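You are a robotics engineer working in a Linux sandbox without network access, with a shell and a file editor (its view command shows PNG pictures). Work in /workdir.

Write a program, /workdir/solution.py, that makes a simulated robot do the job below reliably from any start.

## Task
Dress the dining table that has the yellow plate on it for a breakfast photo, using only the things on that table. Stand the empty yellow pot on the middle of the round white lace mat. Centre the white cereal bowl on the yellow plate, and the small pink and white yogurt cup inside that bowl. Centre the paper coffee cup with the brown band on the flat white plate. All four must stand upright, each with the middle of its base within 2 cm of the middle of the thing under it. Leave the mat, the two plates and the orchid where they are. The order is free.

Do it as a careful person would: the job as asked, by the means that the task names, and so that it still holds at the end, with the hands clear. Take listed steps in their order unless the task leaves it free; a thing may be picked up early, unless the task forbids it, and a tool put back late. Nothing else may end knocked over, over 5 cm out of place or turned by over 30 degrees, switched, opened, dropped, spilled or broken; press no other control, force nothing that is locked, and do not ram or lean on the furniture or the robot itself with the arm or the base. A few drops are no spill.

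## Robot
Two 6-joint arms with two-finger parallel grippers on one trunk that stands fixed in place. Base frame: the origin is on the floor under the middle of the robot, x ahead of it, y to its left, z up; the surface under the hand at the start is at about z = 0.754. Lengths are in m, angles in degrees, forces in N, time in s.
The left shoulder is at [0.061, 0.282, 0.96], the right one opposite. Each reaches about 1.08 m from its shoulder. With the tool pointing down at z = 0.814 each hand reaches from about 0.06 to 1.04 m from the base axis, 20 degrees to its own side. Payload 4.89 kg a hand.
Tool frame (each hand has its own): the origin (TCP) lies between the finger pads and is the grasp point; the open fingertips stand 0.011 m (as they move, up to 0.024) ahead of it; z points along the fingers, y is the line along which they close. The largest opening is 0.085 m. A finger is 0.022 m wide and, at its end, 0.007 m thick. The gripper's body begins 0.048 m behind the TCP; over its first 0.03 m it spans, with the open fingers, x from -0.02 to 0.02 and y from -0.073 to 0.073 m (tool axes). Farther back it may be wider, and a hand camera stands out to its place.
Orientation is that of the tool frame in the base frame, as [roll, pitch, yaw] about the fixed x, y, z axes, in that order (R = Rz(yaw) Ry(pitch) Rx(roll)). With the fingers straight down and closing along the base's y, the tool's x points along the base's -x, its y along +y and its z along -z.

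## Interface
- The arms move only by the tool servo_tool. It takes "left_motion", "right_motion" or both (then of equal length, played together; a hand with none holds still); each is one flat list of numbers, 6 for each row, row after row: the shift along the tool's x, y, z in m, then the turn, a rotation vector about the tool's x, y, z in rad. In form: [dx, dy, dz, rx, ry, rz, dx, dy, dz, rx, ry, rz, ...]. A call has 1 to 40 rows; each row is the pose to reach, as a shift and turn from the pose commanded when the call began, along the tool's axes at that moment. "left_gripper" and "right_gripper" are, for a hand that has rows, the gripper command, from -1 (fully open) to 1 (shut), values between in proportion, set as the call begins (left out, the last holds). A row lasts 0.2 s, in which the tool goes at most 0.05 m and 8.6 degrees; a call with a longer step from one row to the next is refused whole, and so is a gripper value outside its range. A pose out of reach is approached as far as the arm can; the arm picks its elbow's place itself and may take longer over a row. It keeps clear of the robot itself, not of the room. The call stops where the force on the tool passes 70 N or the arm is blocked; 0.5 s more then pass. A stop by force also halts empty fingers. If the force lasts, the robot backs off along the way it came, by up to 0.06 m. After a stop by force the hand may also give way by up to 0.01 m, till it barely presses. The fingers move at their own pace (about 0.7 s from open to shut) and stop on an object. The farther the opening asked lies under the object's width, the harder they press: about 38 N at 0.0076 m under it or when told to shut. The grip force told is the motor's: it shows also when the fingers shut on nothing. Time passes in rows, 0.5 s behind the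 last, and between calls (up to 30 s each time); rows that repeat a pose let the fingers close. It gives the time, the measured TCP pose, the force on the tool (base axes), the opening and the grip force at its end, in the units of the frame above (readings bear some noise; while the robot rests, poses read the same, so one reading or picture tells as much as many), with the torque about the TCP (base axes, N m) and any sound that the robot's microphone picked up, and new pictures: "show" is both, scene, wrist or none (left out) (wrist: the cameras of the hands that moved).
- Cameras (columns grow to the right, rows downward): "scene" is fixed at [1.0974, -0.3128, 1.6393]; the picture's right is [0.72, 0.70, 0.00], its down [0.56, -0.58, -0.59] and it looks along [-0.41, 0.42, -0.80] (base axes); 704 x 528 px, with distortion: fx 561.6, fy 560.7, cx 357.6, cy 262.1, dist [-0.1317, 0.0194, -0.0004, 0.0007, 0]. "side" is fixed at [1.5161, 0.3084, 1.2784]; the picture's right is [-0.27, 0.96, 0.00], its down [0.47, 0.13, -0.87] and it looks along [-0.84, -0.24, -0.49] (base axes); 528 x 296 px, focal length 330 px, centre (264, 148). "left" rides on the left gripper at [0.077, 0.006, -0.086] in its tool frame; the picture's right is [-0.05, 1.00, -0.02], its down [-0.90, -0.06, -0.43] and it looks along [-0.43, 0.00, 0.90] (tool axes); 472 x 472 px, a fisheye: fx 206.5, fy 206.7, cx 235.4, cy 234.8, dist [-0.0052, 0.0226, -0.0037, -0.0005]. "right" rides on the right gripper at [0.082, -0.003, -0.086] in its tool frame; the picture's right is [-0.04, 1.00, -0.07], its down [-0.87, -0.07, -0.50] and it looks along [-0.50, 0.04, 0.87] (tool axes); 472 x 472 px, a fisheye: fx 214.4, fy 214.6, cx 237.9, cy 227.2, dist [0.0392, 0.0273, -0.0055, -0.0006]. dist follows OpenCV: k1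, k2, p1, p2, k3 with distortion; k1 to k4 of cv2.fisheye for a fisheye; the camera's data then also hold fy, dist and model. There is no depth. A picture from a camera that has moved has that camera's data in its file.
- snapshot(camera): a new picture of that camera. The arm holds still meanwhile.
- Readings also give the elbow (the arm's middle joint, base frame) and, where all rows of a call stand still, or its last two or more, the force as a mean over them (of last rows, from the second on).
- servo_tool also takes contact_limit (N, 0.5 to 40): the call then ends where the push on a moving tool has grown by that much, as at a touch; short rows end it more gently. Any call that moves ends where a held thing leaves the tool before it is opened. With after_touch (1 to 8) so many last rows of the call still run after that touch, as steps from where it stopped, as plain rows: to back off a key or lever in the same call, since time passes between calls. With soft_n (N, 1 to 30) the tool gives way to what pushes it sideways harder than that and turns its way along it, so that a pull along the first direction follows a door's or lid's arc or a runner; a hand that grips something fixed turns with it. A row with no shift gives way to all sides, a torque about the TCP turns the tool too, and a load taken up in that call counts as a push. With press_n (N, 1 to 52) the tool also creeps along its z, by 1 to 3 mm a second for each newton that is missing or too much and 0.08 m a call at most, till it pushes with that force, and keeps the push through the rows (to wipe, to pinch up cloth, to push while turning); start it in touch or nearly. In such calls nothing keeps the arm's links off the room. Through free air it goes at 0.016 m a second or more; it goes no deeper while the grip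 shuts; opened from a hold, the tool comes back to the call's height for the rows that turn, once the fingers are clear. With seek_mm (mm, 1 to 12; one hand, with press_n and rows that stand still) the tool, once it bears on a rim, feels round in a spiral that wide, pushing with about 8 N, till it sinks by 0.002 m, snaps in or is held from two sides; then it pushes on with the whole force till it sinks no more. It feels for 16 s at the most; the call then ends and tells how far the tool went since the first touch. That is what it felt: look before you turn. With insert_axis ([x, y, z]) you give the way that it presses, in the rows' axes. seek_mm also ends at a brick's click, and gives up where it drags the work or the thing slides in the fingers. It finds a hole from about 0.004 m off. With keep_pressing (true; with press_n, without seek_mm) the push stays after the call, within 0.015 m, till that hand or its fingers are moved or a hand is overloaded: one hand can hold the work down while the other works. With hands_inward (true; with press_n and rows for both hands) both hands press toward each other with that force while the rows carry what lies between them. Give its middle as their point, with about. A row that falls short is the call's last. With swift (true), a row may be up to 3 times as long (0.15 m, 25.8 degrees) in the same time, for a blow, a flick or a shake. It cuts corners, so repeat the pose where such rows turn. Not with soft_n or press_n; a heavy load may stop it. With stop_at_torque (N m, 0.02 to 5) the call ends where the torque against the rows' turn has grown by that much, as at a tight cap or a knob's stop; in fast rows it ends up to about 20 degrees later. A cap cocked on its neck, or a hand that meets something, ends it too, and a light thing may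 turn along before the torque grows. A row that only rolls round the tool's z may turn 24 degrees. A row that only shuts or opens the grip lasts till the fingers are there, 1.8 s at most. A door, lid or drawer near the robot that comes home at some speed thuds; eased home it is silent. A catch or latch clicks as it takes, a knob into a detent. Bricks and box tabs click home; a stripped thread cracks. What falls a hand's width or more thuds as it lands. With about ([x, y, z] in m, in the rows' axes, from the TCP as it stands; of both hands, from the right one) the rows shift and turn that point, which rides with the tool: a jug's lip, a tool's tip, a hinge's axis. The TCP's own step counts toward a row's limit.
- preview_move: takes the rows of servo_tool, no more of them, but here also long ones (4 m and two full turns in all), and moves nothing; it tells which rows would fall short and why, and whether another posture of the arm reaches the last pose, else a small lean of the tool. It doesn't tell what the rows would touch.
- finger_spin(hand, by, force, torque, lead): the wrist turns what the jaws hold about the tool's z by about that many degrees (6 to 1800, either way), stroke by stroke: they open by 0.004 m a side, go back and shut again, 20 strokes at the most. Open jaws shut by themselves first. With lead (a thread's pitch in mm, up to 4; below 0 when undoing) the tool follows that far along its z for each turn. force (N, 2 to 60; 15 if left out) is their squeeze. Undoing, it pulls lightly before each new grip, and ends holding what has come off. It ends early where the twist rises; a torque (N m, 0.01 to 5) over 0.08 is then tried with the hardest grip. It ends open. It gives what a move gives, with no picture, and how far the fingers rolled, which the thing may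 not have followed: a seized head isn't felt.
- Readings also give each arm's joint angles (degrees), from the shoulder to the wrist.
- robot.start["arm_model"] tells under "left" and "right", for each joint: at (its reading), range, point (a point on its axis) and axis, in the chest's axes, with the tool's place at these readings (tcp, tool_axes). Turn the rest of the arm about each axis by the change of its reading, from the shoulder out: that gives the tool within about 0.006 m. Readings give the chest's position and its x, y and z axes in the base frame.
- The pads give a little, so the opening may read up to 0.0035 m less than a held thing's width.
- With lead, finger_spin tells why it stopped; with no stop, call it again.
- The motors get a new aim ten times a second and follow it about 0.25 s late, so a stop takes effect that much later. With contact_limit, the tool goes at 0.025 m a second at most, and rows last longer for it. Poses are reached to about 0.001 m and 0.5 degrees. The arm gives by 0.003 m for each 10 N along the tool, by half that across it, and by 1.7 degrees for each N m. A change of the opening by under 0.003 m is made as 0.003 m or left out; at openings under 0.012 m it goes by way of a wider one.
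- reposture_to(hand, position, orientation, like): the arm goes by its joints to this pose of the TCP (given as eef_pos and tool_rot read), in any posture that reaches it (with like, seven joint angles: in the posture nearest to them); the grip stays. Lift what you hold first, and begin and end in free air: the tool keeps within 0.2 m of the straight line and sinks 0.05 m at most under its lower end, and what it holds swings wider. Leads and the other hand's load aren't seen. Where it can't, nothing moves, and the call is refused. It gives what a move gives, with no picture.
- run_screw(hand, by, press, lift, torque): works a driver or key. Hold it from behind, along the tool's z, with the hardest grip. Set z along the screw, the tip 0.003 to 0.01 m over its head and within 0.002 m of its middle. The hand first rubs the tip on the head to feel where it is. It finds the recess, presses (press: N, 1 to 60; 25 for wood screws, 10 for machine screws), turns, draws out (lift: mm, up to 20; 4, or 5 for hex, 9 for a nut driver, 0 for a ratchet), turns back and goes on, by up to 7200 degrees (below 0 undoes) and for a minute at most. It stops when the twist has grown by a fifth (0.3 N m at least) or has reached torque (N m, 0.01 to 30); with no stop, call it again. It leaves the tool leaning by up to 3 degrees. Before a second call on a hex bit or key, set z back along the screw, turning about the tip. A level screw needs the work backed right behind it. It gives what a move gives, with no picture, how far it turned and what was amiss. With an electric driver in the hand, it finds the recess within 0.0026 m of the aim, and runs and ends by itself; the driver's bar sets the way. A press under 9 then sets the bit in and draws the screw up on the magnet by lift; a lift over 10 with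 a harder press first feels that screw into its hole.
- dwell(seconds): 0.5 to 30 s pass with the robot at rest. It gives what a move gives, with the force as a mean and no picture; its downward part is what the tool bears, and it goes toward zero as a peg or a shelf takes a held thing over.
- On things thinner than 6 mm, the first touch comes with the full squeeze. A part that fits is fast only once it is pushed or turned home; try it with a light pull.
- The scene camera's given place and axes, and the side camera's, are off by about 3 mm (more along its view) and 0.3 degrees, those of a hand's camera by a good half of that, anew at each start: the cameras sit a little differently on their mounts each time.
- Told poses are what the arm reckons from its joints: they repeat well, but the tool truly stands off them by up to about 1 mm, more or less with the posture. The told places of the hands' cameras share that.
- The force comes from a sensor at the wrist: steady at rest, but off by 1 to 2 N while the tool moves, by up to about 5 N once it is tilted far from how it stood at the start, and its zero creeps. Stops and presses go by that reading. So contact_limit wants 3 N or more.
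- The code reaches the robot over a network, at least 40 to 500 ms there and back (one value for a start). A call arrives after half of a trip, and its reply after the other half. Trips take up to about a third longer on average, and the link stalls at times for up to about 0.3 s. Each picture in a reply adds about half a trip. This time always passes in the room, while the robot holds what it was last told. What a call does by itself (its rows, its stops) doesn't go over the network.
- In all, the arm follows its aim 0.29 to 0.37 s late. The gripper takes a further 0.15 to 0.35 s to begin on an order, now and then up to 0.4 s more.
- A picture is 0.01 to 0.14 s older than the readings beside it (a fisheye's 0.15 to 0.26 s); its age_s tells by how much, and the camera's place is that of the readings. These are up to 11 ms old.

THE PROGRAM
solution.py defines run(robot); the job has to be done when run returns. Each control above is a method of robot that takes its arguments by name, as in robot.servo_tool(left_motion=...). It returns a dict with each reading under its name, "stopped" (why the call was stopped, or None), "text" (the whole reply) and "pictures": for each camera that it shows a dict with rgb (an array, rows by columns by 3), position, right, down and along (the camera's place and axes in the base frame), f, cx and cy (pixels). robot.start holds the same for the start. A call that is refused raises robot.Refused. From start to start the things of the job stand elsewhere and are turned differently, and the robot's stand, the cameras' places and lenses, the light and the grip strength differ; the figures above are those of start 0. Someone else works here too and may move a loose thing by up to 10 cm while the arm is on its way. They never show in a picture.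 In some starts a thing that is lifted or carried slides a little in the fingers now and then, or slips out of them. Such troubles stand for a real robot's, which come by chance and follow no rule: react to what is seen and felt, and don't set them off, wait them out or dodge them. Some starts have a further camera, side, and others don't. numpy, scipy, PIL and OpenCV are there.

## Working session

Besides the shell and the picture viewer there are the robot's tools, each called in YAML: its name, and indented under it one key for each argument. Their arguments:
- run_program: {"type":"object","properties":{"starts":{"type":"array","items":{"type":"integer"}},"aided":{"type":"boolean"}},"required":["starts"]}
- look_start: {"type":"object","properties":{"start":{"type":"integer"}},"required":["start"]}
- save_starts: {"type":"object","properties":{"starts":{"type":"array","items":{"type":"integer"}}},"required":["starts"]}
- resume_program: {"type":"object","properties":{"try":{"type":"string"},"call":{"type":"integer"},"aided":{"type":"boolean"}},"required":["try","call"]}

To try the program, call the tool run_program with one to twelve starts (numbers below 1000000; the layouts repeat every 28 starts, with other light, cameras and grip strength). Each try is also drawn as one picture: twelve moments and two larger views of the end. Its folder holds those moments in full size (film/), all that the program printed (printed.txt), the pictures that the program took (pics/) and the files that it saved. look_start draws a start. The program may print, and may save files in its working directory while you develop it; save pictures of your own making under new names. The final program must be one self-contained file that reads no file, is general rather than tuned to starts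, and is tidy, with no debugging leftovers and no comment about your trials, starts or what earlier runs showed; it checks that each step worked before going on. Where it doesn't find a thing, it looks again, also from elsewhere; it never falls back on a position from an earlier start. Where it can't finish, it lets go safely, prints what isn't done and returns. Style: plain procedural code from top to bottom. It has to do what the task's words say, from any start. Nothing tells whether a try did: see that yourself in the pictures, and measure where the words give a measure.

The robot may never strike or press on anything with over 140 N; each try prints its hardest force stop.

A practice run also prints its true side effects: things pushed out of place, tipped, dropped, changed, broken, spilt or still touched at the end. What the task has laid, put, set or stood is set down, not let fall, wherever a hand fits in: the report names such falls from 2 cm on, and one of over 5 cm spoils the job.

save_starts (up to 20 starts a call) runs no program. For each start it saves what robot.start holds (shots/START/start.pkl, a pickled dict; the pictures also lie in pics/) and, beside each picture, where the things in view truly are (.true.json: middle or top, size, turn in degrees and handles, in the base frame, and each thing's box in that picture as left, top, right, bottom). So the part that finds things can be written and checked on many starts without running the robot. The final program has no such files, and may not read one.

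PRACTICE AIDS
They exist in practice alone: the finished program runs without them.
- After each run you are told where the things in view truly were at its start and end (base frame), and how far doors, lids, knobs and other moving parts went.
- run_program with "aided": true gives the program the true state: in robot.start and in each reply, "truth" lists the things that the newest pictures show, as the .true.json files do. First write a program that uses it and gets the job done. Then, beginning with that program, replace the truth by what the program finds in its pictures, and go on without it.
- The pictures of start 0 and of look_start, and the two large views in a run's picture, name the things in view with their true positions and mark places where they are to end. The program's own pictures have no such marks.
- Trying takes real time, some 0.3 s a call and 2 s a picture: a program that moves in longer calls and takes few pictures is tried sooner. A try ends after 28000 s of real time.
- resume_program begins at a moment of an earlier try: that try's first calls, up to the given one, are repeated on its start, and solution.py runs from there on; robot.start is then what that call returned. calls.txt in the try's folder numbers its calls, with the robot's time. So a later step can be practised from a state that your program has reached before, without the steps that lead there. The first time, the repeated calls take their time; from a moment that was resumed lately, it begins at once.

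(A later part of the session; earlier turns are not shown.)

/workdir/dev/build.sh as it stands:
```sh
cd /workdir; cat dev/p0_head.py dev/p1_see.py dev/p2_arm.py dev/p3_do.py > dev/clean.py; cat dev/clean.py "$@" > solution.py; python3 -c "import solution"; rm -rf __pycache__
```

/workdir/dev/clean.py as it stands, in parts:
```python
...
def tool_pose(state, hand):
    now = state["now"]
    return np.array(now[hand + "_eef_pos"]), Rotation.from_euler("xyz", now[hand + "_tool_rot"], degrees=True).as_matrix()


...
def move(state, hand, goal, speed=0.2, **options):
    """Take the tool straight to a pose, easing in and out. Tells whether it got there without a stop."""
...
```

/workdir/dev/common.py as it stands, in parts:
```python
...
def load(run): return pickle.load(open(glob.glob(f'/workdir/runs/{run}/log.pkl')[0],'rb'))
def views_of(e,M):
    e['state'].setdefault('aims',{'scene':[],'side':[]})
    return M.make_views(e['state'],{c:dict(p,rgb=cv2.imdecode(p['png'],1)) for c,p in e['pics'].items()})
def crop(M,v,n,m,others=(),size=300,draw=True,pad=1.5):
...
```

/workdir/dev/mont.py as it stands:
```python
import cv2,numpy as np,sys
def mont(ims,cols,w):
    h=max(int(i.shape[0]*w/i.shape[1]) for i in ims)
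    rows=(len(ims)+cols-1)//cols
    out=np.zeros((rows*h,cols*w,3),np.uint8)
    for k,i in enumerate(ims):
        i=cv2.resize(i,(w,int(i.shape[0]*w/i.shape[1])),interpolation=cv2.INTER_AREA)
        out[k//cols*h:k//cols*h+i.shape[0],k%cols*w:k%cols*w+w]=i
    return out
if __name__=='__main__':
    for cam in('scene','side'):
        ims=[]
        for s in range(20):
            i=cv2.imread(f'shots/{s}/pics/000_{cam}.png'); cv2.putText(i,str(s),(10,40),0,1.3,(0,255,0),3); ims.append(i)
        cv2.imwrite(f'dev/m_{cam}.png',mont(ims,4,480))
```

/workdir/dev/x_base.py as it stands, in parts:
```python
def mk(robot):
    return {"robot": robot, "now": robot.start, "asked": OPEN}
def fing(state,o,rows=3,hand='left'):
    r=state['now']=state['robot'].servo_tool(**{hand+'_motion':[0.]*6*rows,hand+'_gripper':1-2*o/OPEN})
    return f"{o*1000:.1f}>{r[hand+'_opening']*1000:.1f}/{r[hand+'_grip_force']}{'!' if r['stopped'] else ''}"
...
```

```bash
cd /workdir && cat dev/p2_arm.py dev/p3_do.py
```

```text
# ---------------------------------------------------------------- the arms' build
# A pose is a pair: the TCP's place and the tool's axes as the columns of a matrix.

def arm_sizes(start, hand):
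    """The arm's base and link lengths, from the robot's own model."""
    model = start["arm_model"][hand]
    point, axis = np.array(model["point"]), np.array(model["axis"])
    across = axis[1] / np.linalg.norm(axis[1])
    return dict(base=start["chest position"] + point[0],
                upper=np.linalg.norm(np.cross(point[3] - point[1], across)),
                fore=np.linalg.norm(np.cross(point[4] - point[3], across)),
                aside=(point[6] - point[0]) @ across,
                wrist=abs((point[6] - point[5]) @ axis[5]),
                tool=abs((model["tcp"] - point[5]) @ axis[6]))


def posture(arm, pose, opening):
    """The arm at a pose: its stretch (1 is straight), the last joint's roll (degrees) and balls that cover it."""
    place, axes = pose
    wrist = place - arm["tool"] * axes[:, 2]
    x, y = (wrist - arm["base"])[:2]
    heading = np.arctan2(y, x) - np.arcsin(np.clip(arm["aside"] / np.hypot(x, y), -1, 1))
    ahead, across = np.array([np.cos(heading), np.sin(heading), 0]), np.array([-np.sin(heading), np.cos(heading), 0])
    link = np.cross(axes[:, 2], across)
    link /= np.linalg.norm(link)
    roll = np.degrees(np.arctan2(link @ axes[:, 1], -link @ axes[:, 0]))
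    knuckle = wrist - arm["wrist"] * link
    cuff = knuckle - arm["aside"] * across
    out, up = (cuff - arm["base"]) @ ahead, (cuff - arm["base"])[2]
    span = np.hypot(out, up)
    cosine = (arm["upper"] ** 2 + span ** 2 - arm["fore"] ** 2) / (2 * arm["upper"] * span)
    rise = np.arctan2(up, out) + np.arccos(np.clip(cosine, -1, 1))
    elbow = arm["base"] + arm["upper"] * (np.cos(rise) * ahead + np.sin(rise) * UP)
    half, tip = opening / 2, 0.024 - 0.013 * (opening / OPEN) ** 2
    finger = np.array([[0, half + 0.004, tip - 0.009, 0.013], [0, half + 0.005, tip - 0.027, 0.014],
                       [0, half + 0.012, tip - 0.05, 0.022], [0, 0.6 * half + 0.025, tip - 0.072, 0.026],
                       [0, 0.048, -0.075, 0.027]])
    gripper = np.vstack([finger, finger * [1, -1, 1, 1], GRIPPER_BODY])
    links = [(wrist, knuckle, 3, 0.052), (knuckle, cuff, 3, 0.052), (cuff, elbow, 9, 0.055),
             (elbow + arm["aside"] * across, arm["base"] + arm["aside"] * across, 8, 0.065)]
    balls = [np.c_[place + gripper[:, :3] @ axes.T, gripper[:, 3]]]
    balls += [np.linspace(np.r_[first, radius], np.r_[last, radius], count) for first, last, count, radius in links]
    return span / (arm["upper"] + arm["fore"]), roll, np.vstack(balls)


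def tool_pose(state, hand):
    now = state["now"]
    return np.array(now[hand + "_eef_pos"]), Rotation.from_euler("xyz", now[hand + "_tool_rot"], degrees=True).as_matrix()


def robot_balls(state):
    return np.vstack([posture(state["arms"][hand], tool_pose(state, hand), state["now"][hand + "_opening"])[2]
                      for hand in HANDS])


def wrist_roll(state, hand, pose):
    return posture(state["arms"][hand], pose, OPEN)[1]


def shifted(pose, shift):
    return pose[0] + shift, pose[1]


def between(first, last, share):
    turn = Rotation.from_matrix(first[1].T @ last[1]).as_rotvec()
    return first[0] + share * (last[0] - first[0]), first[1] @ Rotation.from_rotvec(share * turn).as_matrix()


def carried(model, before, after):
    """A held thing's model once the tool has gone from one pose to another."""
    swing = after[1] @ before[1].T
    axis = swing @ model_axes(model)[:, 2]
    tilt = np.cross(UP, axis) / np.sinc(np.arccos(np.clip(axis[2], -0.999, 1)) / np.pi)
    return np.r_[after[0] + swing @ (model[:3] - before[0]), model[3:5], tilt[:2]]


# ---------------------------------------------------------------- keeping track of the things

def make_views(state, pictures):
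    return [make_view(camera, picture, robot_balls(state), np.median(state["aims"].get(camera) or [[0, 0]], axis=0))
            for camera, picture in pictures.items()]


def look(state, hands):
    """New views from the fixed cameras and from those of some hands."""
    cameras = list(state["aims"]) + list(hands)
    return make_views(state, {camera: state["robot"].snapshot(camera=camera)["pictures"][camera] for camera in cameras})


def other_models(state, *names):
    return [model for name, model in state["things"].items() if name not in names]


def fit_standing(state, views, name, place):
    """Fit a thing that stands near a place, on the table or on whatever lies there."""
    shape = SHAPES[name]
    level, doubt, tilt = state["table"], state["table doubt"], 0.002
    for under, model in state["things"].items():
        away = np.linalg.norm(model[:2] - place[:2])
        if name in JOBS and under != name and "floor" in SHAPES[under] and away < model[3] + 0.7 * shape["radius"]:
            level = max(level, model[2] + SHAPES[under]["floor"])
            if away > 0.2 * model[3]:
                doubt, tilt = 0.006, 0.15
    spread = np.r_[0.03, 0.03, doubt, shape["radius"] * shape["vary"], shape["height"] * shape["vary"], tilt, tilt]
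    return fit_model(views, name, new_model(name, np.r_[place[:2], level]), spread, other_models(state, name))


def learn_aims(state, support):
    """Where a hand's camera saw a thing well, note how far the fixed cameras were off."""
    good = [(view, shift) for view, points, share, shift in support if points > 40 and share > 0.8]
    if any(view["camera"] in HANDS for view, _ in good):
        for view, shift in good:
            if view["camera"] not in HANDS:
                state["aims"][view["camera"]].append(view["aim"] + shift)


def update(state, views, names=tuple(SHAPES)):
    """Find things in the views, where they were or else anywhere, and note which of them are not seen."""
    for name in names:
        fits = [fit_standing(state, views, name, state["things"][name])] if name in state["things"] else []
        if not fits or confidence(fits[0][1]) < 0.75:
            fits += [fit_standing(state, views, name, place) for place in likely_places(views, name, state["table"])]
        model, support = max(fits, key=lambda fit: confidence(fit[1]))
        state["seen"][name] = confidence(support) >= SEEN
        if state["seen"][name]:
            state["things"][name] = model
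            learn_aims(state, support)


def survey(state, views):
    """Find all things, and the table's height from their feet."""
    update(state, views)
    update(state, views)
    if len(state["things"]) >= 3:
        state["table"] = np.median([model[2] for model in state["things"].values()])
        state["table doubt"] = 0.002


def in_place(state, name):
    if name not in state["things"] or JOBS[name] not in state["things"]:
        return False
    model, under = state["things"][name], state["things"][JOBS[name]]
    return np.linalg.norm(model[:2] - under[:2]) < CENTRED and np.linalg.norm(model[5:]) < UPRIGHT


# ---------------------------------------------------------------- planning

def clearance(balls, models):
    """The least gap between balls and the models, taken as solid cylinders."""
    gaps = [np.ones(len(balls))]
    for model in models:
        x, y, z = ((balls[:, :3] - model[:3]) @ model_axes(model)).T
        gaps.append(np.hypot(np.maximum(np.hypot(x, y) - model[3], 0), z - np.clip(z, 0, model[4])))
    return (np.min(gaps, axis=0) - balls[:, 3]).min()


def way_in(state, pose):
    """The poses by which the hand comes to a thing and leaves it: one above all things, one just off the thing."""
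    near = shifted(pose, -0.06 * pose[1][:, 2])
    return shifted(near, UP * max(0.04, state["table"] + 0.2 - near[0][2])), near


def strain(state, hand, name, pose):
    """How awkward it is to take or leave a thing at a pose; infinite where it is out of reach or too tight."""
    worst = 0.0
    for step in (pose,) + way_in(state, pose):
        stretch, roll, balls = posture(state["arms"][hand], step, GRIPS[name]["opening"])
        if not 0.38 < stretch < 0.993 or abs(roll) > 160 or step[1][2, 2] > -0.4:
            return np.inf
        gap = clearance(balls, other_models(state, name, JOBS[name]))
        if gap < 0.0 or (balls[:, 2] - balls[:, 3]).min() < state["table"] - 0.004:
            return np.inf
        worst = max(worst, 2 * ramp(stretch, 0.9, 1.0) ** 2 + ramp(stretch, 0.55, 0.38) ** 2
                    + 3 * ramp(gap, 0.035, 0.0) ** 2 + 0.3 * (roll / 160) ** 2)
    return worst


def grasp_pose(name, model, around, pitch, flip):
    """The tool's pose on a thing: at an angle around its rim, and pitched about the line on which the fingers close."""
    grip = GRIPS[name]
    along_wall = Rotation.from_euler("ZYZ", [around, 180 + grip["lean"], 90], degrees=True)
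    axes = (along_wall * Rotation.from_euler("YZ", [pitch, flip], degrees=True)).as_matrix()
    mark = np.array([[np.radians(around), grip["out"], 1 - grip["depth"] / model[4]]])
    return model_points(model, mark)[0], model_axes(model) @ axes


def plan_release(state, hand, name, pose):
    """The easiest tool pose that stands a thing, held at pose, upright on the middle of its base. Gives cost and pose."""
    model = state["things"][name]
    goal = state["things"][JOBS[name]][:3] + UP * SHAPES[JOBS[name]]["floor"]
    best = (np.inf, None)
    for turn in range(-105, 106, 15):
        swing = Rotation.from_euler("z", turn, degrees=True).as_matrix() @ model_axes(model).T
        release = (goal + swing @ (pose[0] - model[:3]), swing @ pose[1])
        cost = strain(state, hand, name, release) + abs(turn) / 200
        if cost < best[0] and abs(wrist_roll(state, hand, release) - wrist_roll(state, hand, pose)) < 140:
            best = (cost, release)
    return best


def plan_grasp(state, name):
    """The hand and the grasp (around, pitch, flip) that suit both ends of the way best, or None."""
    options = []
    for hand in HANDS:
        for grasp in itertools.product(range(0, 360, 15), range(-50, 51, 10), (0, 180)):
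            pose = grasp_pose(name, state["things"][name], *grasp)
            cost = strain(state, hand, name, pose) + (grasp[1] / 40) ** 2
            cost += sum(abs((grasp[0] - around + 180) % 360 - 180) < 25 for around in state["missed"][name])
            options.append((cost, hand, grasp, pose))
    least, best = np.inf, None
    for cost, hand, grasp, pose in sorted(options, key=lambda option: option[0]):
        if cost >= least:
            break
        cost += plan_release(state, hand, name, pose)[0]
        if cost < least:
            least, best = cost, (hand, grasp)
    return best


def carry_height(state, hand, name, release):
    """The lowest TCP height at which the arm and what it holds pass clear of everything on the way."""
    pose = tool_pose(state, hand)
    around = np.linspace(0, 2 * np.pi, 16, endpoint=False)
    hull = np.vstack([mark_rows(around, 0.85, 0), mark_rows(around, 1, 1)])
    height = release[0][2] + 0.02
    for share in np.linspace(0, 1, 15):
        place, axes = between(pose, release, share)
        while height < state["table"] + 0.3:
            step = (np.r_[place[:2], height], axes)
            load = np.c_[model_points(carried(state["things"][name], pose, step), hull), np.zeros(len(hull))]
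            balls = posture(state["arms"][hand], step, state["now"][hand + "_opening"])[2]
            if clearance(np.vstack([balls, load]), other_models(state, name)) > 0.015:
                break
            height += 0.003
    return height


# ---------------------------------------------------------------- moving

def move(state, hand, goal, speed=0.2, **options):
    """Take the tool straight to a pose, easing in and out. Tells whether it got there without a stop."""
    pose = tool_pose(state, hand)
    shift, turn = (goal[0] - pose[0]) @ pose[1], Rotation.from_matrix(pose[1].T @ goal[1]).as_rotvec()
    count = 2 + int(1.5 * max(np.linalg.norm(shift), 0.3 * np.linalg.norm(turn)) / (0.2 * speed))
    if count > 39:
        return move(state, hand, between(pose, goal, 0.5), speed, **options) and move(state, hand, goal, speed, **options)
    share = np.r_[np.arange(1, count + 1) / count, 1]
    rows = np.outer(share ** 2 * (3 - 2 * share), np.r_[shift, turn])
    state["now"] = state["robot"].servo_tool(**{hand + "_motion": rows.ravel().tolist()}, **options)
    return not state["now"]["stopped"] and np.linalg.norm(tool_pose(state, hand)[0] - goal[0]) < 0.01


def set_fingers(state, hand, opening):
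    state["asked"] = opening
    state["now"] = state["robot"].servo_tool(**{hand + "_motion": [0.0] * 18, hand + "_gripper": 1 - 2 * opening / OPEN})


def travel(state, hand, goal):
    """Take the empty hand to a pose above all things, turning the wrist the way that its joint allows."""
    pose = tool_pose(state, hand)
    if pose[0][2] < state["table"] + 0.18:
        move(state, hand, shifted(pose, UP * (state["table"] + 0.2 - pose[0][2])), 0.12)
        pose = tool_pose(state, hand)
    first, last = wrist_roll(state, hand, pose), wrist_roll(state, hand, goal)
    if abs(first - last) > 90:
        middle = ((pose[0] + goal[0]) / 2, DOWN)
        roll = Rotation.from_euler("z", (first + last) / 2 - wrist_roll(state, hand, middle), degrees=True)
        move(state, hand, (middle[0], DOWN @ roll.as_matrix()))
    return move(state, hand, goal)


def park(state, hand):
    """Take a hand to its own side, out of the other's way."""
    base = state["arms"][hand]["base"]
    place = np.array([base[0] + 0.42, 1.15 * base[1], state["table"] + 0.33])
    if np.linalg.norm(tool_pose(state, hand)[0] - place) > 0.02:
        travel(state, hand, (place, DOWN))


def make_room(state, hand):
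    park(state, HANDS[1 - HANDS.index(hand)])


def look_from(state, hand, heading, distance):
    """Views with one hand held high over the table, on a heading (rad) and at a distance from its arm's base."""
    place = state["arms"][hand]["base"][:2] + np.clip(distance, 0.55, 0.85) * np.array([np.cos(heading), np.sin(heading)])
    axes = Rotation.from_euler("yz", [np.radians(-20), heading]).as_matrix() @ DOWN
    make_room(state, hand)
    travel(state, hand, (np.r_[place, state["table"] + 0.27], axes))
    return look(state, [hand])


def seek(state, name):
    """Look from other places for a thing that is not seen: first where it last was, then all over the table."""
    stands = [(hand, heading * way, 0.7) for heading in (-0.3, 0.3) for hand, way in zip(HANDS, (1, -1))]
    if name in state["things"]:
        ways = {hand: (state["things"][name][:2] - state["arms"][hand]["base"][:2]) for hand in HANDS}
        hand = min(HANDS, key=lambda hand: np.linalg.norm(ways[hand]))
        x, y = ways[hand]
        stands = [(hand, np.arctan2(y, x) + aside, np.hypot(x, y) - 0.06) for aside in (-0.12, 0.18)] + stands
    for stand in stands:
        if state["seen"][name]:
            break
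        update(state, look_from(state, *stand))
    return state["seen"][name]


# ---------------------------------------------------------------- taking, carrying, setting down

def holding(state, hand):
    """Whether something keeps the fingers wider than they were told."""
    return state["now"][hand + "_opening"] > state["asked"] + 0.001 and state["now"][hand + "_grip_force"] > 2


def squeeze(state, hand, name):
    """Shut the fingers on a rim, or step by step round a whole thing until they hold it lightly."""
    if GRIPS[name]["out"]:
        set_fingers(state, hand, 0.0)
        return holding(state, hand) and state["now"][hand + "_opening"] < 0.025
    for opening in 2 * state["things"][name][3] - 0.0031 * np.arange(7):
        set_fingers(state, hand, float(opening))
        if state["now"][hand + "_grip_force"] > SOFT_GRIP:
            break
    return holding(state, hand)


def let_go(state, hand, name):
    """Open the fingers and draw the hand back and up."""
    set_fingers(state, hand, GRIPS[name]["opening"])
    state["held"] = None
    above, near = way_in(state, tool_pose(state, hand))
    move(state, hand, near, 0.08)
    move(state, hand, above)


def take(state, hand, name, grasp):
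    """Come to a thing, looking at it afresh at each stage, and grip it. Tells whether it is held."""
    planned = state["things"][name]
    make_room(state, hand)
    set_fingers(state, hand, GRIPS[name]["opening"])
    for stage, go in enumerate((travel, move)):
        if not go(state, hand, way_in(state, grasp_pose(name, state["things"][name], *grasp))[stage]):
            return False
        update(state, look(state, [hand]))
        pose = grasp_pose(name, state["things"][name], *grasp)
        moved = np.linalg.norm(state["things"][name][:2] - planned[:2]) > 0.015
        if moved or not state["seen"][name] or np.isinf(strain(state, hand, name, pose)):
            return False
    aimed = state["things"][name]
    if move(state, hand, pose, 0.06, contact_limit=5):
        update(state, look(state, [hand]), [name])
        if state["seen"][name] and np.linalg.norm(state["things"][name][:2] - aimed[:2]) < 0.008:
            state["held"] = (hand, name)
            if squeeze(state, hand, name):
                return True
    state["missed"][name].append(grasp[0])
    let_go(state, hand, name)
    return False


def move_held(state, hand, name, goal, speed, **options):
    """Move with a thing in the hand, and its model along with it."""
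    before = tool_pose(state, hand)
    arrived = move(state, hand, goal, speed, **options)
    state["things"][name] = carried(state["things"][name], before, tool_pose(state, hand))
    return arrived and holding(state, hand)


def carry_over(state, hand, name, release):
    """Carry the held thing, no higher than it needs to go, to above a pose."""
    height = carry_height(state, hand, name, release)
    place, axes = tool_pose(state, hand)
    if height > place[2] + 0.003 and not move_held(state, hand, name, (np.r_[place[:2], height], axes), 0.1):
        return False
    return move_held(state, hand, name, (np.r_[release[0][:2], height], release[1]), 0.12)


def deliver(state, hand, name):
    """Lift the held thing and bring it over its base, seeing how it sits in the fingers and where the base is now.

    Gives the pose at which to set it down, or None.
    """
    if not move_held(state, hand, name, shifted(tool_pose(state, hand), 0.018 * UP), 0.05):
        return None
    for _ in range(5):
        views = look(state, [hand])
        spread = np.array([0.01, 0.01, 0.01, 0.0002, 0.0005, 0.12, 0.12])
        model, support = fit_model(views, name, state["things"][name], spread, other_models(state, name))
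        if confidence(support) >= SEEN:
            state["things"][name] = model
        update(state, views, [other for other in SHAPES if other != name])
        release = plan_release(state, hand, name, tool_pose(state, hand))[1]
        close = np.linalg.norm(state["things"][name][:2] - state["things"][JOBS[name]][:2]) < CENTRED
        if release is None or not carry_over(state, hand, name, release):
            return None
        if close:
            return release
    return None


def lower(state, hand, name, release):
    """Lower the held thing until it bears; a touch well above the expected height has to show twice."""
    for _ in range(2):
        goal = shifted(tool_pose(state, hand), UP * (release[0][2] - 0.01 - tool_pose(state, hand)[0][2]))
        move_held(state, hand, name, goal, 0.025, contact_limit=4)
        if tool_pose(state, hand)[0][2] < release[0][2] + 0.006 or not holding(state, hand):
            break


def put_in_place(state, name):
    """One go at standing a thing on its base. It ends with the hand empty and a look at the outcome."""
    plan = plan_grasp(state, name)
    if plan is None:
        update(state, look(state, HANDS))
        return
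    hand, grasp = plan
    if take(state, hand, name, grasp):
        origin = tool_pose(state, hand)
        release = deliver(state, hand, name)
        if release is None and holding(state, hand):
            carry_over(state, hand, name, origin)
        if holding(state, hand):
            lower(state, hand, name, release or origin)
        let_go(state, hand, name)
    update(state, look(state, [hand]))


def dress_table(state):
    """Work through the jobs, clear the hands, check the whole table, and go over it again if need be."""
    for _ in range(3):
        for name, under in JOBS.items():
            for _ in range(4):
                if not (seek(state, name) and seek(state, under)) or in_place(state, name):
                    break
                put_in_place(state, name)
        for hand in HANDS:
            park(state, hand)
        update(state, look(state, HANDS))
        if all(state["seen"].values()) and all(in_place(state, name) for name in JOBS):
            break


def run(robot):
    start = robot.start
    state = {"robot": robot, "now": start, "arms": {hand: arm_sizes(start, hand) for hand in HANDS},
             "aims": {camera: [] for camera in start["pictures"] if camera not in HANDS},
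             "table": 0.754, "table doubt": 0.01, "things": {}, "seen": {}, "missed": {name: [] for name in JOBS},
             "asked": OPEN, "held": None}
    survey(state, make_views(state, start["pictures"]))
    dress_table(state)
    undone = [name for name in JOBS if not in_place(state, name)]
    for name in undone:
        print(f"Not done: the {name} does not stand on the middle of the {JOBS[name]}.")
    if not undone:
        print("The table is dressed.")
```

```bash
cd /workdir && cat dev/p9_debug.py dev/common.py dev/x_base.py dev/x1.py dev/show.py; ls; ls runs 2>/dev/null | head -50
```

```text
# ---- practice only
import pickle as _pk, time as _time
_N={'short crock':'pot','plastic lace doily':'mat','cereal bowl':'bowl','waffle plate':'yellow plate','yogurt cup':'yogurt','paper coffee cup':'cup','breakfast plate':'white plate'}
_T={}; _LOG=[]; _L=[]; _EV=[]; _C={}
def _p(*a): _L.append(' '.join(str(x) for x in a))
def _ev(*a): _p('**',*a); _EV.append(' '.join(str(x) for x in a))
def _truth(r):
    for t in r.get('truth') or []: _T[_N.get(t['name'],t['name'])]=t
def _keep(state,views):
    _LOG.append(dict(truth=dict(_T),state=_pk.loads(_pk.dumps({k:(v if k!='now' else {a:b for a,b in v.items() if a!='pictures'}) for k,v in state.items() if k!='robot'})),
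        pics={v['camera']:dict({k:v[k] for k in('position','right','down','along','f','fy','cx','cy','dist','model') if k in v},png=cv2.imencode('.png',v['rgb'])[1]) for v in views}))
def look(state,hands):
    pics={}
    for c in list(state['aims'])+list(hands):
        r=state['robot'].snapshot(camera=c); _truth(r); pics[c]=r['pictures'][c]
    views=make_views(state,pics)
    _keep(state,views); _p('look',len(_LOG)-1,hands)
    return views
def _wrap(name,after,before=None):
    f=globals()[name]
    def g(*a,**k):
        b=before(*a,**k) if before else None
        r=f(*a,**k); after(r,b,*a,**k); return r
    globals()[name]=g
def _upd(r,b,state,views,*a,**k):
    out=[]
    for n in SHAPES:
        m=state['things'].get(n)
        if m is None: out.append(n+':none'); continue
        s=f"{n[:4]}{'' if state['seen'][n] else '?'}:{_C.pop(n,-1):.2f}"
        if n in _T:
            e=(m[:3]+model_axes(m)[:,2]*m[4]/2-_T[n]['centre'])*1000
            s+='(%.0f,%.0f,%.0f)'%tuple(e)
            if _T[n]['tilt']>1 or np.linalg.norm(m[5:])>.03: s+='t%.0f/%d'%(np.degrees(np.linalg.norm(m[5:])),_T[n]['tilt'])
            if np.linalg.norm(e)>9 and state['seen'][n]: _ev('look',len(_LOG)-1,'off',s)
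        if n in b and np.linalg.norm(b[n][:2]-m[:2])>.012: _ev('look',len(_LOG)-1,n,'moved',np.round((m-b[n])[:2],3))
        out.append(s)
    _p('   ',*out)
_wrap('update',_upd,lambda state,*a,**k:dict(state['things']))
_wrap('fit_model',lambda r,b,views,name,*a:_C.__setitem__(name,max(_C.get(name,0),confidence(r[1]))))
def _mv(r,b,state,hand,goal,*a,**k):
    n=state['now']; _p('  move',hand,r,'t',n['clock'],np.round(goal[0],3),'err',np.round((tool_pose(state,hand)[0]-goal[0])*1000),'F',n[hand+'_force'],'op',n[hand+'_opening'],n[hand+'_grip_force'],(n['stopped'] or '')[:90])
    if not r and not (k.get('contact_limit') and state['held'] and 'force on' in (n['stopped'] or '')): _ev('t',n['clock'],'move failed',(n['stopped'] or 'short')[:130])
_wrap('move',_mv)
_wrap('set_fingers',lambda r,b,state,hand,o:_p('  fingers',hand,round(o,4),state['now'][hand+'_opening'],state['now'][hand+'_grip_force'],state['now'][hand+'_force'],state['now']['stopped'] or ''))
_wrap('plan_grasp',lambda r,b,state,name:_ev(name,*( (r[0][0],r[1]) if r else (None,))))
_wrap('look_from',lambda r,b,state,*a:_ev('look_from',[n for n in SHAPES if not state['seen'].get(n)]))
_wrap('survey',lambda r,b,state,views:_p('table',state['table']),lambda state,views:_keep(state,views))
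_run=run
def run(robot):
    _truth(robot.start); t=_time.process_time()
    try: _run(robot)
    finally:
        _pk.dump(_LOG,open('log.pkl','wb')); open('trace.txt','w').write('\n'.join(_L)+'\n')
        print(' | '.join(_EV)[:700],'| cpu %.0f'%(_time.process_time()-t))
import json,glob,pickle,numpy as np
NAMES={'short crock':'pot','plastic lace doily':'mat','cereal bowl':'bowl','waffle plate':'yellow plate','yogurt cup':'yogurt','paper coffee cup':'cup','breakfast plate':'white plate'}
def truth(s):
    th={}
    for f in glob.glob(f'/workdir/shots/{s}/pics/*.true.json'):
        for t in json.load(open(f))['things']:
            th[NAMES.get(t['name'],t['name'])]=t
    return th
def start(s): return pickle.load(open(f'/workdir/shots/{s}/start.pkl','rb'))
import cv2
def load(run): return pickle.load(open(glob.glob(f'/workdir/runs/{run}/log.pkl')[0],'rb'))
def views_of(e,M):
    e['state'].setdefault('aims',{'scene':[],'side':[]})
    return M.make_views(e['state'],{c:dict(p,rgb=cv2.imdecode(p['png'],1)) for c,p in e['pics'].items()})
def crop(M,v,n,m,others=(),size=300,draw=True,pad=1.5):
    c,ok=M.project(v,(m[:3]+M.model_axes(m)[:,2]*m[4]/2)[None]); c=c[0]
    w=pad*np.hypot(2*m[3],m[4])*v['f']/np.linalg.norm(m[:3]-v['position']); k=size/w
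    i=cv2.warpAffine(v['rgb'][...,::-1],np.array([[k,0,size/2-k*c[0]],[0,k,size/2-k*c[1]]]),(size,size),flags=cv2.INTER_CUBIC)
    if draw:
        P=M.model_points(m,M.outline(n,m,v['position'])[0]); vis=M.in_sight(v,P,m,others)
        for p in M.project(v,P[vis])[0]: cv2.circle(i,tuple(np.round((p-c)*k+size/2).astype(int).tolist()),1,(0,200,0),-1)
    cv2.putText(i,v['camera'],(3,14),0,.5,(255,255,0),1)
    return i

def mk(robot):
    return {"robot": robot, "now": robot.start, "asked": OPEN}
def fing(state,o,rows=3,hand='left'):
    r=state['now']=state['robot'].servo_tool(**{hand+'_motion':[0.]*6*rows,hand+'_gripper':1-2*o/OPEN})
    return f"{o*1000:.1f}>{r[hand+'_opening']*1000:.1f}/{r[hand+'_grip_force']}{'!' if r['stopped'] else ''}"
def wait(state,hand='left'):
    r=state['now']=state['robot'].dwell(seconds=.5)
    return f"({r[hand+'_opening']*1000:.1f}/{r[hand+'_grip_force']})"
def run(robot):
    s=mk(robot); p=tool_pose(s,'left'); out=[]
    for k in range(12):
        out+=[fing(s,.063,5),wait(s)]; fing(s,.085)
        move(s,'left',(p[0],Rotation.from_euler('z',(k+1)*4,degrees=True).as_matrix()@p[1]))
    print(*out)
import sys; sys.path.insert(0,'dev')
from common import *
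from mont import mont
import clean as M
L=load(sys.argv[1]); ims=[]
for a in sys.argv[2:]:
    k,n=a.split(':'); e=L[int(k)]; V=views_of(e,M); t=e['truth'].get(n)
    st=e['state']; p=np.array(t['centre']) if t else st['things'][n][:3]
    m,sup=M.fit_standing(st,V,n,p); q=M.confidence(sup); o=M.other_models(st,n)
    print(a,round(q,2),m.round(3),t and (t['centre'],t['tilt']),[(x[0] if isinstance(x[0],str) else x[0]['camera'],x[1],round(float(x[2]),2)) for x in sup])
    ims+=[crop(M,v,n,m,o,size=230) for v in V]
cv2.imwrite('dev/v.png',mont(ims,6,230))
dev
pics
runs
shots
solution.py
start0
003_start0
007_start1
007_start16
007_start30
007_start4
008_start10
008_start11
008_start12
008_start13
008_start14
008_start2
008_start3
008_start5
008_start6
008_start7
008_start8
008_start9
009_start7
010_start12
011_start14
```

```bash
cd /workdir && grep -n "" runs/008_start7/trace.txt | sed -n 30,75p; sed -n 40,60p runs/008_start7/calls.txt; cat runs/009_start7/printed.txt; cat runs/010_start12/printed.txt; cat runs/011_start14/printed.txt; ls runs/009_start7 runs/008_start7; cat runs/009_start7/*.txt | tail -30
```

```text
30:  move left False t 38.0 [0.763 0.165 0.79 ] err [ 0. -0. 12.] F [0.5, -0.6, 0.5] op 0.0036 90.0 stopped in row 11 (left hand): the force on the tool changed by as much as was asked; the 
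31:  fingers left 0.035 0.0348 0.0 [0.4, -0.5, -0.8] 
32:  move left True t 42.4 [0.737 0.184 0.853] err [ 0. -0.  0.] F [0.7, -1.0, -1.6] op 0.0348 0.0 
33:  move left True t 44.5 [0.737 0.184 0.957] err [-0.  0.  0.] F [0.4, -0.8, -1.5] op 0.0348 0.0 
34:look 6 ['left']
35:** look 6 off cup:0.90(-9,-1,-4)
36:    yell:0.90(-3,-2,-3) whit:0.90(-4,-3,-3) mat:0.89(-2,-3,-2) bowl:0.83(-2,-3,-3) pot:0.79(-5,-2,-2) cup:0.90(-9,-1,-4) yogu:0.89(-1,-1,-2)
37:** yogurt l (75, -10, 0)
38:  fingers left 0.085 0.0852 0.0 [0.4, -0.7, -1.6] 
39:  move left True t 52.5 [0.927 0.29  0.957] err [ 0. -1.  0.] F [0.0, -0.6, -0.1] op 0.0852 0.0 
40:look 7 ['left']
41:    yell:0.93(-5,2,-4) whit:0.88(-6,0,-4) mat:0.93(-4,-1,-3) bowl:0.83(-5,1,-4) pot:0.78(-4,-3,-2) cup:0.92(-8,-2,-4) yogu:0.85(-4,2,-2)
42:  move left True t 55.7 [0.924 0.293 0.869] err [-0. -1. -0.] F [0.3, -0.4, 0.3] op 0.0852 0.1 
43:look 8 ['left']
44:** look 8 off cup:0.92(-9,-1,-4)
45:    yell:0.91(-4,2,-3) whit:0.87(-3,-1,-3) mat:0.92(-4,-1,-3) bowl:0.82(-4,1,-3) pot:0.77(-4,-2,-2) cup:0.92(-9,-1,-4) yogu:0.87(-4,2,-2)
46:  move left True t 60.5 [0.934 0.29  0.811] err [1. 1. 0.] F [0.3, -0.4, 0.4] op 0.0852 0.0 
47:look 9 ['left']
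48:** look 9 off cup:-1.00(-9,-1,-4)
49:    yell:-1.00(-4,2,-3) whit:-1.00(-3,-1,-3) mat:-1.00(-4,-1,-3) bowl:-1.00(-4,1,-3) pot:-1.00(-4,-2,-2) cup:-1.00(-9,-1,-4) yogu:0.88(-4,2,-1)
50:  fingers left 0.071 0.0712 0.1 [0.2, -0.5, 0.3] 
51:  fingers left 0.0679 0.0688 2.3 [0.3, -0.3, 0.8] 
52:  fingers left 0.0648 0.0652 0.1 [0.4, 0.1, 0.3] stopped in row 3 (left hand): the held thing left the tool; the commanded pose is now the measured one
53:  fingers left 0.0617 0.062 0.0 [0.5, 0.0, 0.1] stopped in row 3 (left hand): the held thing left the tool; the commanded pose is now the measured one
54:  fingers left 0.0586 0.06 14.8 [0.0, -0.3, 2.6] 
55:  move left True t 71.9 [0.934 0.291 0.83 ] err [ 0. -0. -1.] F [0.5, -0.3, -1.4] op 0.06 14.9 
56:look 10 ['left']
57:** look 10 off cup:0.90(-9,-1,-4)
58:    yell:0.90(-4,2,-4) whit:0.87(-3,-1,-3) mat:0.92(-3,-1,-3) bowl:0.78(-4,0,-3) pot:0.77(-5,-2,-2) cup:0.90(-9,-1,-4) yogu:0.72(-3,1,-2)
59:  move left True t 75.0 [0.934 0.291 0.88 ] err [-0.  0. -0.] F [0.2, -0.5, -1.1] op 0.06 14.4 
60:  move left True t 78.8 [0.809 0.131 0.88 ] err [ 0.  0. -0.] F [0.4, 0.3, -0.7] op 0.06 14.9 
61:look 11 ['left']
62:** look 11 off cup:0.92(-9,-2,-4)
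63:    yell:0.91(-3,3,-3) whit:0.89(-5,2,-3) mat:0.89(-3,-1,-3) bowl:0.83(-3,2,-3) pot:0.80(-5,-1,-2) cup:0.92(-9,-2,-4) yogu:0.76(-3,1,-1)
64:  move left True t 81.3 [0.81  0.133 0.88 ] err [-1.  0.  0.] F [0.1, 0.1, -1.1] op 0.06 14.3 
65:  move left False t 85.8 [0.81  0.133 0.808] err [ 1.  0. 12.] F [0.4, -0.4, 0.7] op 0.06 15.1 stopped in row 20 (left hand): the force on the tool changed by as much as was asked; the 
66:  fingers left 0.085 0.0848 0.0 [0.0, -0.4, 0.5] 
67:  move left True t 90.3 [0.8   0.136 0.879] err [ 0. -0. -0.] F [0.2, -0.5, -0.3] op 0.0848 0.0 
68:  move left True t 92.1 [0.8   0.136 0.957] err [1. 0. 1.] F [0.2, -0.2, -0.6] op 0.0848 0.1 
69:look 12 ['left']
70:** look 12 off cup:0.92(-9,-1,-4)
71:    yell:0.89(-4,3,-4) whit:0.90(-5,2,-3) mat:0.88(-4,-0,-3) bowl:0.87(-3,2,-4) pot:0.83(-5,-1,-2) cup:0.92(-9,-1,-4) yogu:0.78(-4,2,-3)
72:** pot r (225, 10, 180)
73:  move left True t 99.2 [0.48  0.483 1.087] err [ 1. -0.  2.] F [0.4, -0.5, 0.3] op 0.0848 0.0 
74:  fingers right 0.035 0.0348 0.1 [0.3, 0.5, -0.5] 
75:  move right True t 105.0 [ 0.742 -0.313  0.958] err [-0.  1. -0.] F [-0.4, -0.2, -1.0] op 0.0348 0.1 
40 56.0 s snapshot
41 56.3 s snapshot
42 60.5 s servo_tool
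43 60.6 s snapshot
44 60.8 s snapshot
45 61.0 s snapshot
46 63.1 s servo_tool
47 64.5 s servo_tool
48 66.6 s servo_tool
49 68.7 s servo_tool
50 70.1 s servo_tool
51 71.9 s servo_tool
52 72.0 s snapshot
53 72.2 s snapshot
54 72.4 s snapshot
55 75.0 s servo_tool
56 78.8 s servo_tool
57 78.9 s snapshot
58 79.1 s snapshot
59 79.3 s snapshot
60 81.3 s servo_tool
63.0>63.2/0.1! (63.2/0.0) 63.0>63.2/0.1 (63.2/0.1) 63.0>63.2/0.1 (63.2/0.5) 63.0>63.2/0.3 (63.2/0.5) 63.0>63.2/0.1 (63.2/0.2) 63.0>63.2/0.1 (63.2/0.0) 63.0>63.2/0.4 (63.2/0.3) 63.0>64.0/3.0 (64.0/3.4) 63.0>64.4/4.3 (64.4/4.2) 63.0>63.6/13.6 (63.6/12.9) 63.0>63.2/12.3 (63.2/12.2) 63.0>64.0/3.2 (64.0/2.7)
63.0>66.3/18.4 (66.3/18.6) 63.0>66.3/14.1 (65.9/13.7) 63.0>65.5/11.6 (65.5/11.6) 63.0>72.9/0.8! (67.1/2.1) 63.0>62.8/0.1 (62.8/0.1) 63.0>63.6/1.6 (63.6/1.3) 63.0>64.0/2.8 (64.0/2.5) 63.0>63.6/10.2 (63.6/9.6) 63.0>63.2/0.0! (63.2/0.2) 63.0>63.2/0.1 (63.2/0.1) 63.0>63.2/0.1 (63.2/0.1) 63.0>63.2/0.1 (63.2/0.1)
63.0>65.7/12.9 (65.7/12.5) 63.0>65.9/16.8 (65.9/16.7) 63.0>65.9/24.9 (65.9/24.2) 63.0>66.4/26.9 (66.4/26.8) 63.0>66.8/25.5 (66.8/25.6) 63.0>66.4/25.4 (66.4/25.2) 63.0>66.4/18.7 (66.4/19.1) 63.0>65.7/14.0 (65.7/14.5) 63.0>64.8/8.6 (64.8/9.6) 63.0>65.7/13.0 (65.7/13.0) 63.0>65.9/16.9 (65.9/16.7) 63.0>65.9/25.1 (65.9/25.3)
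runs/008_start7:
calls.txt
film
film.png
log.pkl
pics
printed.txt
solution.py
trace.txt

runs/009_start7:
calls.txt
film
film.png
pics
printed.txt
solution.py
65 94.9 s servo_tool
66 97.3 s servo_tool
67 98.4 s dwell
68 100.4 s servo_tool
69 101.9 s servo_tool
70 104.1 s servo_tool
71 105.2 s dwell
72 107.1 s servo_tool
73 108.5 s servo_tool
74 110.9 s servo_tool
75 112.0 s dwell
76 113.8 s servo_tool
77 115.3 s servo_tool
78 117.5 s servo_tool
79 118.7 s dwell
80 120.6 s servo_tool
81 122.0 s servo_tool
82 124.2 s servo_tool
83 125.3 s dwell
84 127.3 s servo_tool
85 128.8 s servo_tool
86 131.4 s servo_tool
87 132.5 s dwell
88 134.5 s servo_tool
89 135.9 s servo_tool
90 138.3 s servo_tool
91 139.5 s dwell
92 141.3 s servo_tool
93 142.7 s servo_tool
63.0>63.2/0.1! (63.2/0.0) 63.0>63.2/0.1 (63.2/0.1) 63.0>63.2/0.1 (63.2/0.5) 63.0>63.2/0.3 (63.2/0.5) 63.0>63.2/0.1 (63.2/0.2) 63.0>63.2/0.1 (63.2/0.0) 63.0>63.2/0.4 (63.2/0.3) 63.0>64.0/3.0 (64.0/3.4) 63.0>64.4/4.3 (64.4/4.2) 63.0>63.6/13.6 (63.6/12.9) 63.0>63.2/12.3 (63.2/12.2) 63.0>64.0/3.2 (64.0/2.7)
```

```bash
cd /workdir && sh dev/build.sh && cat dev/mont.py && python3 -c "
import json
print(json.dumps(json.load(open('shots/7/pics/000_scene.true.json')),indent=0)[:4000].replace('\n',' '))"
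```

```text
import cv2,numpy as np,sys
def mont(ims,cols,w):
    h=max(int(i.shape[0]*w/i.shape[1]) for i in ims)
    rows=(len(ims)+cols-1)//cols
    out=np.zeros((rows*h,cols*w,3),np.uint8)
    for k,i in enumerate(ims):
        i=cv2.resize(i,(w,int(i.shape[0]*w/i.shape[1])),interpolation=cv2.INTER_AREA)
        out[k//cols*h:k//cols*h+i.shape[0],k%cols*w:k%cols*w+w]=i
    return out
if __name__=='__main__':
    for cam in('scene','side'):
        ims=[]
        for s in range(20):
            i=cv2.imread(f'shots/{s}/pics/000_{cam}.png'); cv2.putText(i,str(s),(10,40),0,1.3,(0,255,0),3); ims.append(i)
        cv2.imwrite(f'dev/m_{cam}.png',mont(ims,4,480))
{ "time_s": 0.0, "things": [ { "name": "short crock", "centre": [ 0.79, -0.284, 0.814 ], "size": [ 0.092, 0.088, 0.11 ], "yaw": -180.0, "tilt": 0, "foot_top_z": [ 0.759, 0.869 ], "box": [ 180, 332, 254, 433 ] }, { "name": "plastic lace doily", "centre": [ 0.958, -0.139, 0.76 ], "size": [ 0.248, 0.248, 0.001 ], "yaw": -180.0, "tilt": 0, "foot_top_z": [ 0.759, 0.761 ], "box": [ 292, 358, 480, 504 ] }, { "name": "cereal bowl", "centre": [ 1.057, 0.116, 0.784 ], "size": [ 0.144, 0.137, 0.05 ], "yaw": -180.0, "tilt": 0, "foot_top_z": [ 0.759, 0.809 ], "box": [ 501, 310, 603, 385 ] }, { "name": "waffle plate", "centre": [ 0.813, 0.131, 0.767 ], "size": [ 0.21, 0.21, 0.016 ], "yaw": -180.0, "tilt": 0, "foot_top_z": [ 0.759, 0.775 ], "box": [ 371, 257, 490, 327 ] }, { "name": "yogurt cup", "centre": [ 0.938, 0.288, 0.79 ], "size": [ 0.07, 0.067, 0.062 ], "yaw": -180.0, "tilt": 0, "foot_top_z": [ 0.759, 0.821 ], "box": [ 522, 248, 562, 296 ] }, { "name": "paper coffee cup", "centre": [ 0.588, -0.265, 0.814 ], "size": [ 0.086, 0.082, 0.108 ], "yaw": -180.0, "tilt": 0, "foot_top_z": [ 0.759, 0.868 ], "box": [ 125, 268, 187, 350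 ] }, { "name": "breakfast plate", "centre": [ 0.664, -0.057, 0.767 ], "size": [ 0.21, 0.21, 0.016 ], "yaw": -180.0, "tilt": 0, "foot_top_z": [ 0.759, 0.775 ], "box": [ 235, 264, 356, 338 ] } ] }
```

```bash
cd /workdir && python3 - <<'E'
import glob,re
for f in sorted(glob.glob('runs/00[78]_*/trace.txt')):
    L=open(f).read().split('\n'); g=None; out=[]; last=''
    for i,l in enumerate(L):
        if l.startswith('** yogurt'): g=l[10:]
        elif l.startswith('** pot') : break
        elif g:
            m=re.search(r'yogu:\S+',l)
            if m and not out: last=m.group(0)
            if l.startswith('  fingers'):
                w=l.split()
                if float(w[2])<.08: out.append(f"{float(w[2])*1000:.1f}>{float(w[3])*1000:.1f}/{w[4]}/z{w[7][:-1]}{'!' if 'stopped' in l else ''}")
    print(f.split('/')[1],g,last,*out)
E
```

```text
007_start1 l (75, -10, 0) yogu:0.76(2,2,-3) 70.7>71.4/0.0/z0.9 67.6>68.6/1.4/z1.2 64.5>67.1/12.9/z4.5
007_start16 l (75, -20, 0) yogu:0.87(-0,-0,0) 70.2>70.4/0.0/z-1.0 67.1>68.4/4.1/z0.0 64.0>66.9/16.3/z1.6
007_start30 l (90, -10, 0) yogu:0.86(-1,-0,2) 70.1>70.5/0.0/z0.1 67.0>67.2/0.0/z0.1 63.9>69.7/0.1/z0.0 60.8>63.2/8.0/z0.2
007_start4 l (135, 10, 0) yogu:0.78(1,1,-4) 69.6>70.4/0.1/z1.1 66.5>67.2/0.1/z1.1 63.4>65.6/8.6/z2.5
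008_start10 l (90, -10, 0) yogu:0.87(-2,1,1) 69.9>70.0/0.6/z0.3 66.8>67.2/1.4/z0.7 63.7>66.0/15.6/z1.8
008_start11 l (135, 0, 0) yogu:0.85(2,-2,-2) 70.2>70.6/0.1/z-0.2 67.1>67.5/1.3/z0.0 64.0>66.3/12.4/z2.7
008_start12 l (75, -10, 0) yogu:0.89(1,1,-1) 69.5>69.8/0.1/z0.4 66.4>66.7/0.1/z-0.3! 63.3>63.2/0.0/z0.1! 60.2>62.0/10.9/z1.5
008_start13 l (135, 10, 0) yogu:0.80(-1,1,-1) 70.0>70.0/0.1/z0.1 66.9>67.2/0.7/z0.1 63.8>65.2/11.8/z2.1
008_start14 l (135, 0, 0) yogu:0.85(2,-1,-0) 69.8>70.4/0.0/z0.3 66.7>67.2/0.1/z0.3 63.6>72.8/2.0/z0.3! 60.5>64.0/32.1/z2.9 70.0>70.4/0.0/z1.2 66.9>67.2/0.0/z0.8 63.8>64.4/0.2/z1.1! 60.7>61.6/5.8/z1.3 57.6>60.1/21.1/z2.6 69.2>69.2/0.1/z1.3 66.1>66.4/0.0/z1.2 63.0>63.1/0.0/z1.4 59.9>60.1/0.1/z-0.3! 56.8>60.3/0.1/z0.7! 53.7>55.6/14.9/z1.4
008_start2 l (60, -10, 0) yogu:0.77(1,-1,2) 70.0>69.9/0.0/z0.0 66.9>67.3/0.5/z-0.4 63.8>64.7/8.9/z1.0 70.0>70.5/0.0/z0.5 66.9>67.3/0.5/z0.9 63.8>64.7/9.1/z2.4 69.8>69.9/0.0/z0.5 66.7>67.3/1.0/z0.6 63.6>64.7/12.4/z1.8
008_start3 l (90, -10, 0) yogu:0.84(1,-1,2) 70.3>70.3/0.0/z0.7 67.2>67.3/0.0/z0.6 64.1>65.7/3.2/z0.5 61.0>64.7/10.3/z0.7
008_start5 l (300, -10, 180) yogu:0.84(-0,1,2) 69.8>70.4/0.1/z-0.4 66.7>68.4/5.6/z0.0! 63.6>67.2/12.4/z1.0
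008_start6 l (90, -10, 0) yogu:0.89(-2,-0,1) 70.1>70.3/0.0/z0.2 67.0>67.5/0.5/z0.5 63.9>66.5/2.8/z0.5 60.8>65.5/10.3/z3.4
008_start7 l (75, -10, 0) yogu:0.88(-4,2,-1) 71.0>71.2/0.1/z0.3 67.9>68.8/2.3/z0.8 64.8>65.2/0.1/z0.3! 61.7>62.0/0.0/z0.1! 58.6>60.0/14.8/z2.6
008_start8 l (90, -20, 0) yogu:0.89(2,-0,-3) 69.9>70.3/0.1/z-1.7 66.8>67.2/0.0/z-1.5 63.7>65.9/0.2/z-1.2! 60.6>62.8/6.0/z-1.5! 57.5>61.1/25.5/z-0.9
008_start9 l (270, 0, 180) yogu:0.88(1,2,-2) 70.4>70.7/0.1/z0.0 67.3>68.1/0.1/z-0.1 64.2>66.2/11.4/z1.7
```

```bash
cd /workdir && python3 - <<'E'
import sys; sys.path.insert(0,'dev')
from common import *
from mont import mont
import clean as M
ims=[]
L=load('008_start7')
for k in (8,9,10):
    e=L[k]; V=views_of(e,M); m=e['state']['things']['yogurt']
    for v in V: ims.append(crop(M,v,'yogurt',m,size=300,draw=False,pad=1.6))
cv2.imwrite('dev/v.png',mont(ims,3,300))
E
```

```text
(no output)
```

View /workdir/dev/v.png

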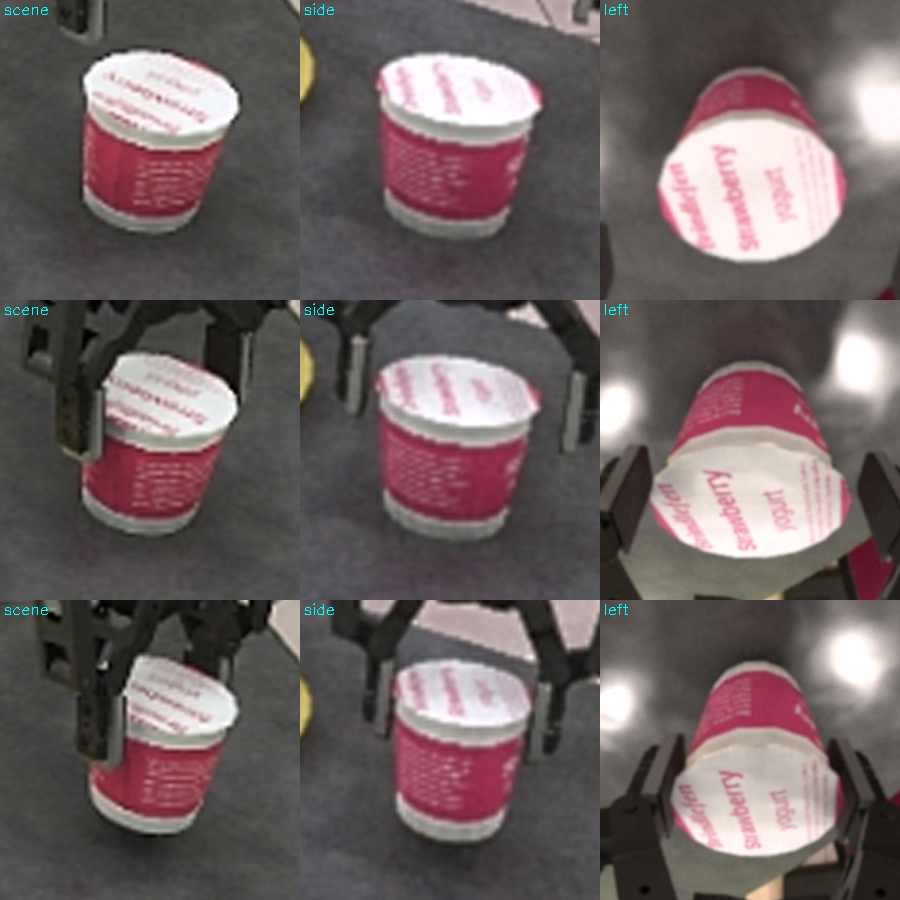

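```bash
cd /workdir && cat > dev/x2.py <<'E'
def run(robot):
    s=mk(robot); p=tool_pose(s,'left')
    for dz in (.016,.011,.006):
        out=[]
        for k in range(9):
            move(s,'left',(p[0]-dz*p[1][:,2],Rotation.from_euler('z',k*4,degrees=True).as_matrix()@p[1]))
            out+=[fing(s,.067),fing(s,.0635),'|']; fing(s,.08)
            if '!' in ''.join(out): break
        print(dz,*out)
        if '!' in ''.join(out): break
E
sh dev/build.sh dev/x_base.py dev/x2.py
```

```text
(no output)
```

resume_program:
  try: "008_start7"
  call: 45
  aided: true

```text
start 7: the program ran to its end; ended at 68 s after 4 calls; force stops 0; side effects: the hand isn't clear of left yogurt; picture: runs/012_start7/film.png
truly, at the start (base frame, m): short crock middle [0.79, -0.284, 0.814], turned -180.0 degrees; plastic lace doily middle [0.958, -0.139, 0.76], turned -180.0 degrees; cereal bowl middle [1.057, 0.116, 0.784], turned -180.0 degrees; waffle plate middle [0.813, 0.131, 0.767], turned -180.0 degrees; yogurt cup middle [0.938, 0.288, 0.79], turned -180.0 degrees; paper coffee cup middle [0.588, -0.265, 0.814], turned -180.0 degrees; breakfast plate middle [0.664, -0.057, 0.767], turned -180.0 degrees
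truly, at the end (base frame, m): short crock middle [0.79, -0.284, 0.814], turned -180.0 degrees; plastic lace doily middle [0.958, -0.139, 0.76], turned -180.0 degrees; cereal bowl middle [0.815, 0.131, 0.788], turned 173.0 degrees; waffle plate middle [0.813, 0.131, 0.767], turned -180.0 degrees; yogurt cup middle [0.938, 0.29, 0.79], turned 180.0 degrees; paper coffee cup middle [0.588, -0.265, 0.814], turned -180.0 degrees; breakfast plate middle [0.664, -0.057, 0.767], turned -180.0 degrees
0.016 67.0>67.2/0.4! 63.5>64.8/8.3 |
```

```bash
cd /workdir && cat > dev/x2.py <<'E'
def run(robot):
    s=mk(robot); p=tool_pose(s,'left')
    for dz in (.016,.016,.011,.011):
        out=[]; bad=False
        for k in range(9):
            move(s,'left',(p[0]-dz*p[1][:,2],Rotation.from_euler('z',k*4,degrees=True).as_matrix()@p[1]))
            out+=[fing(s,.067)[5:],fing(s,.0635)[5:],'|']; bad=s['now']['left_grip_force']<1.5; fing(s,.08)
            if bad: break
        print(dz,*out)
        if bad: break
E
sh dev/build.sh dev/x_base.py dev/x2.py
```

```text
(no output)
```

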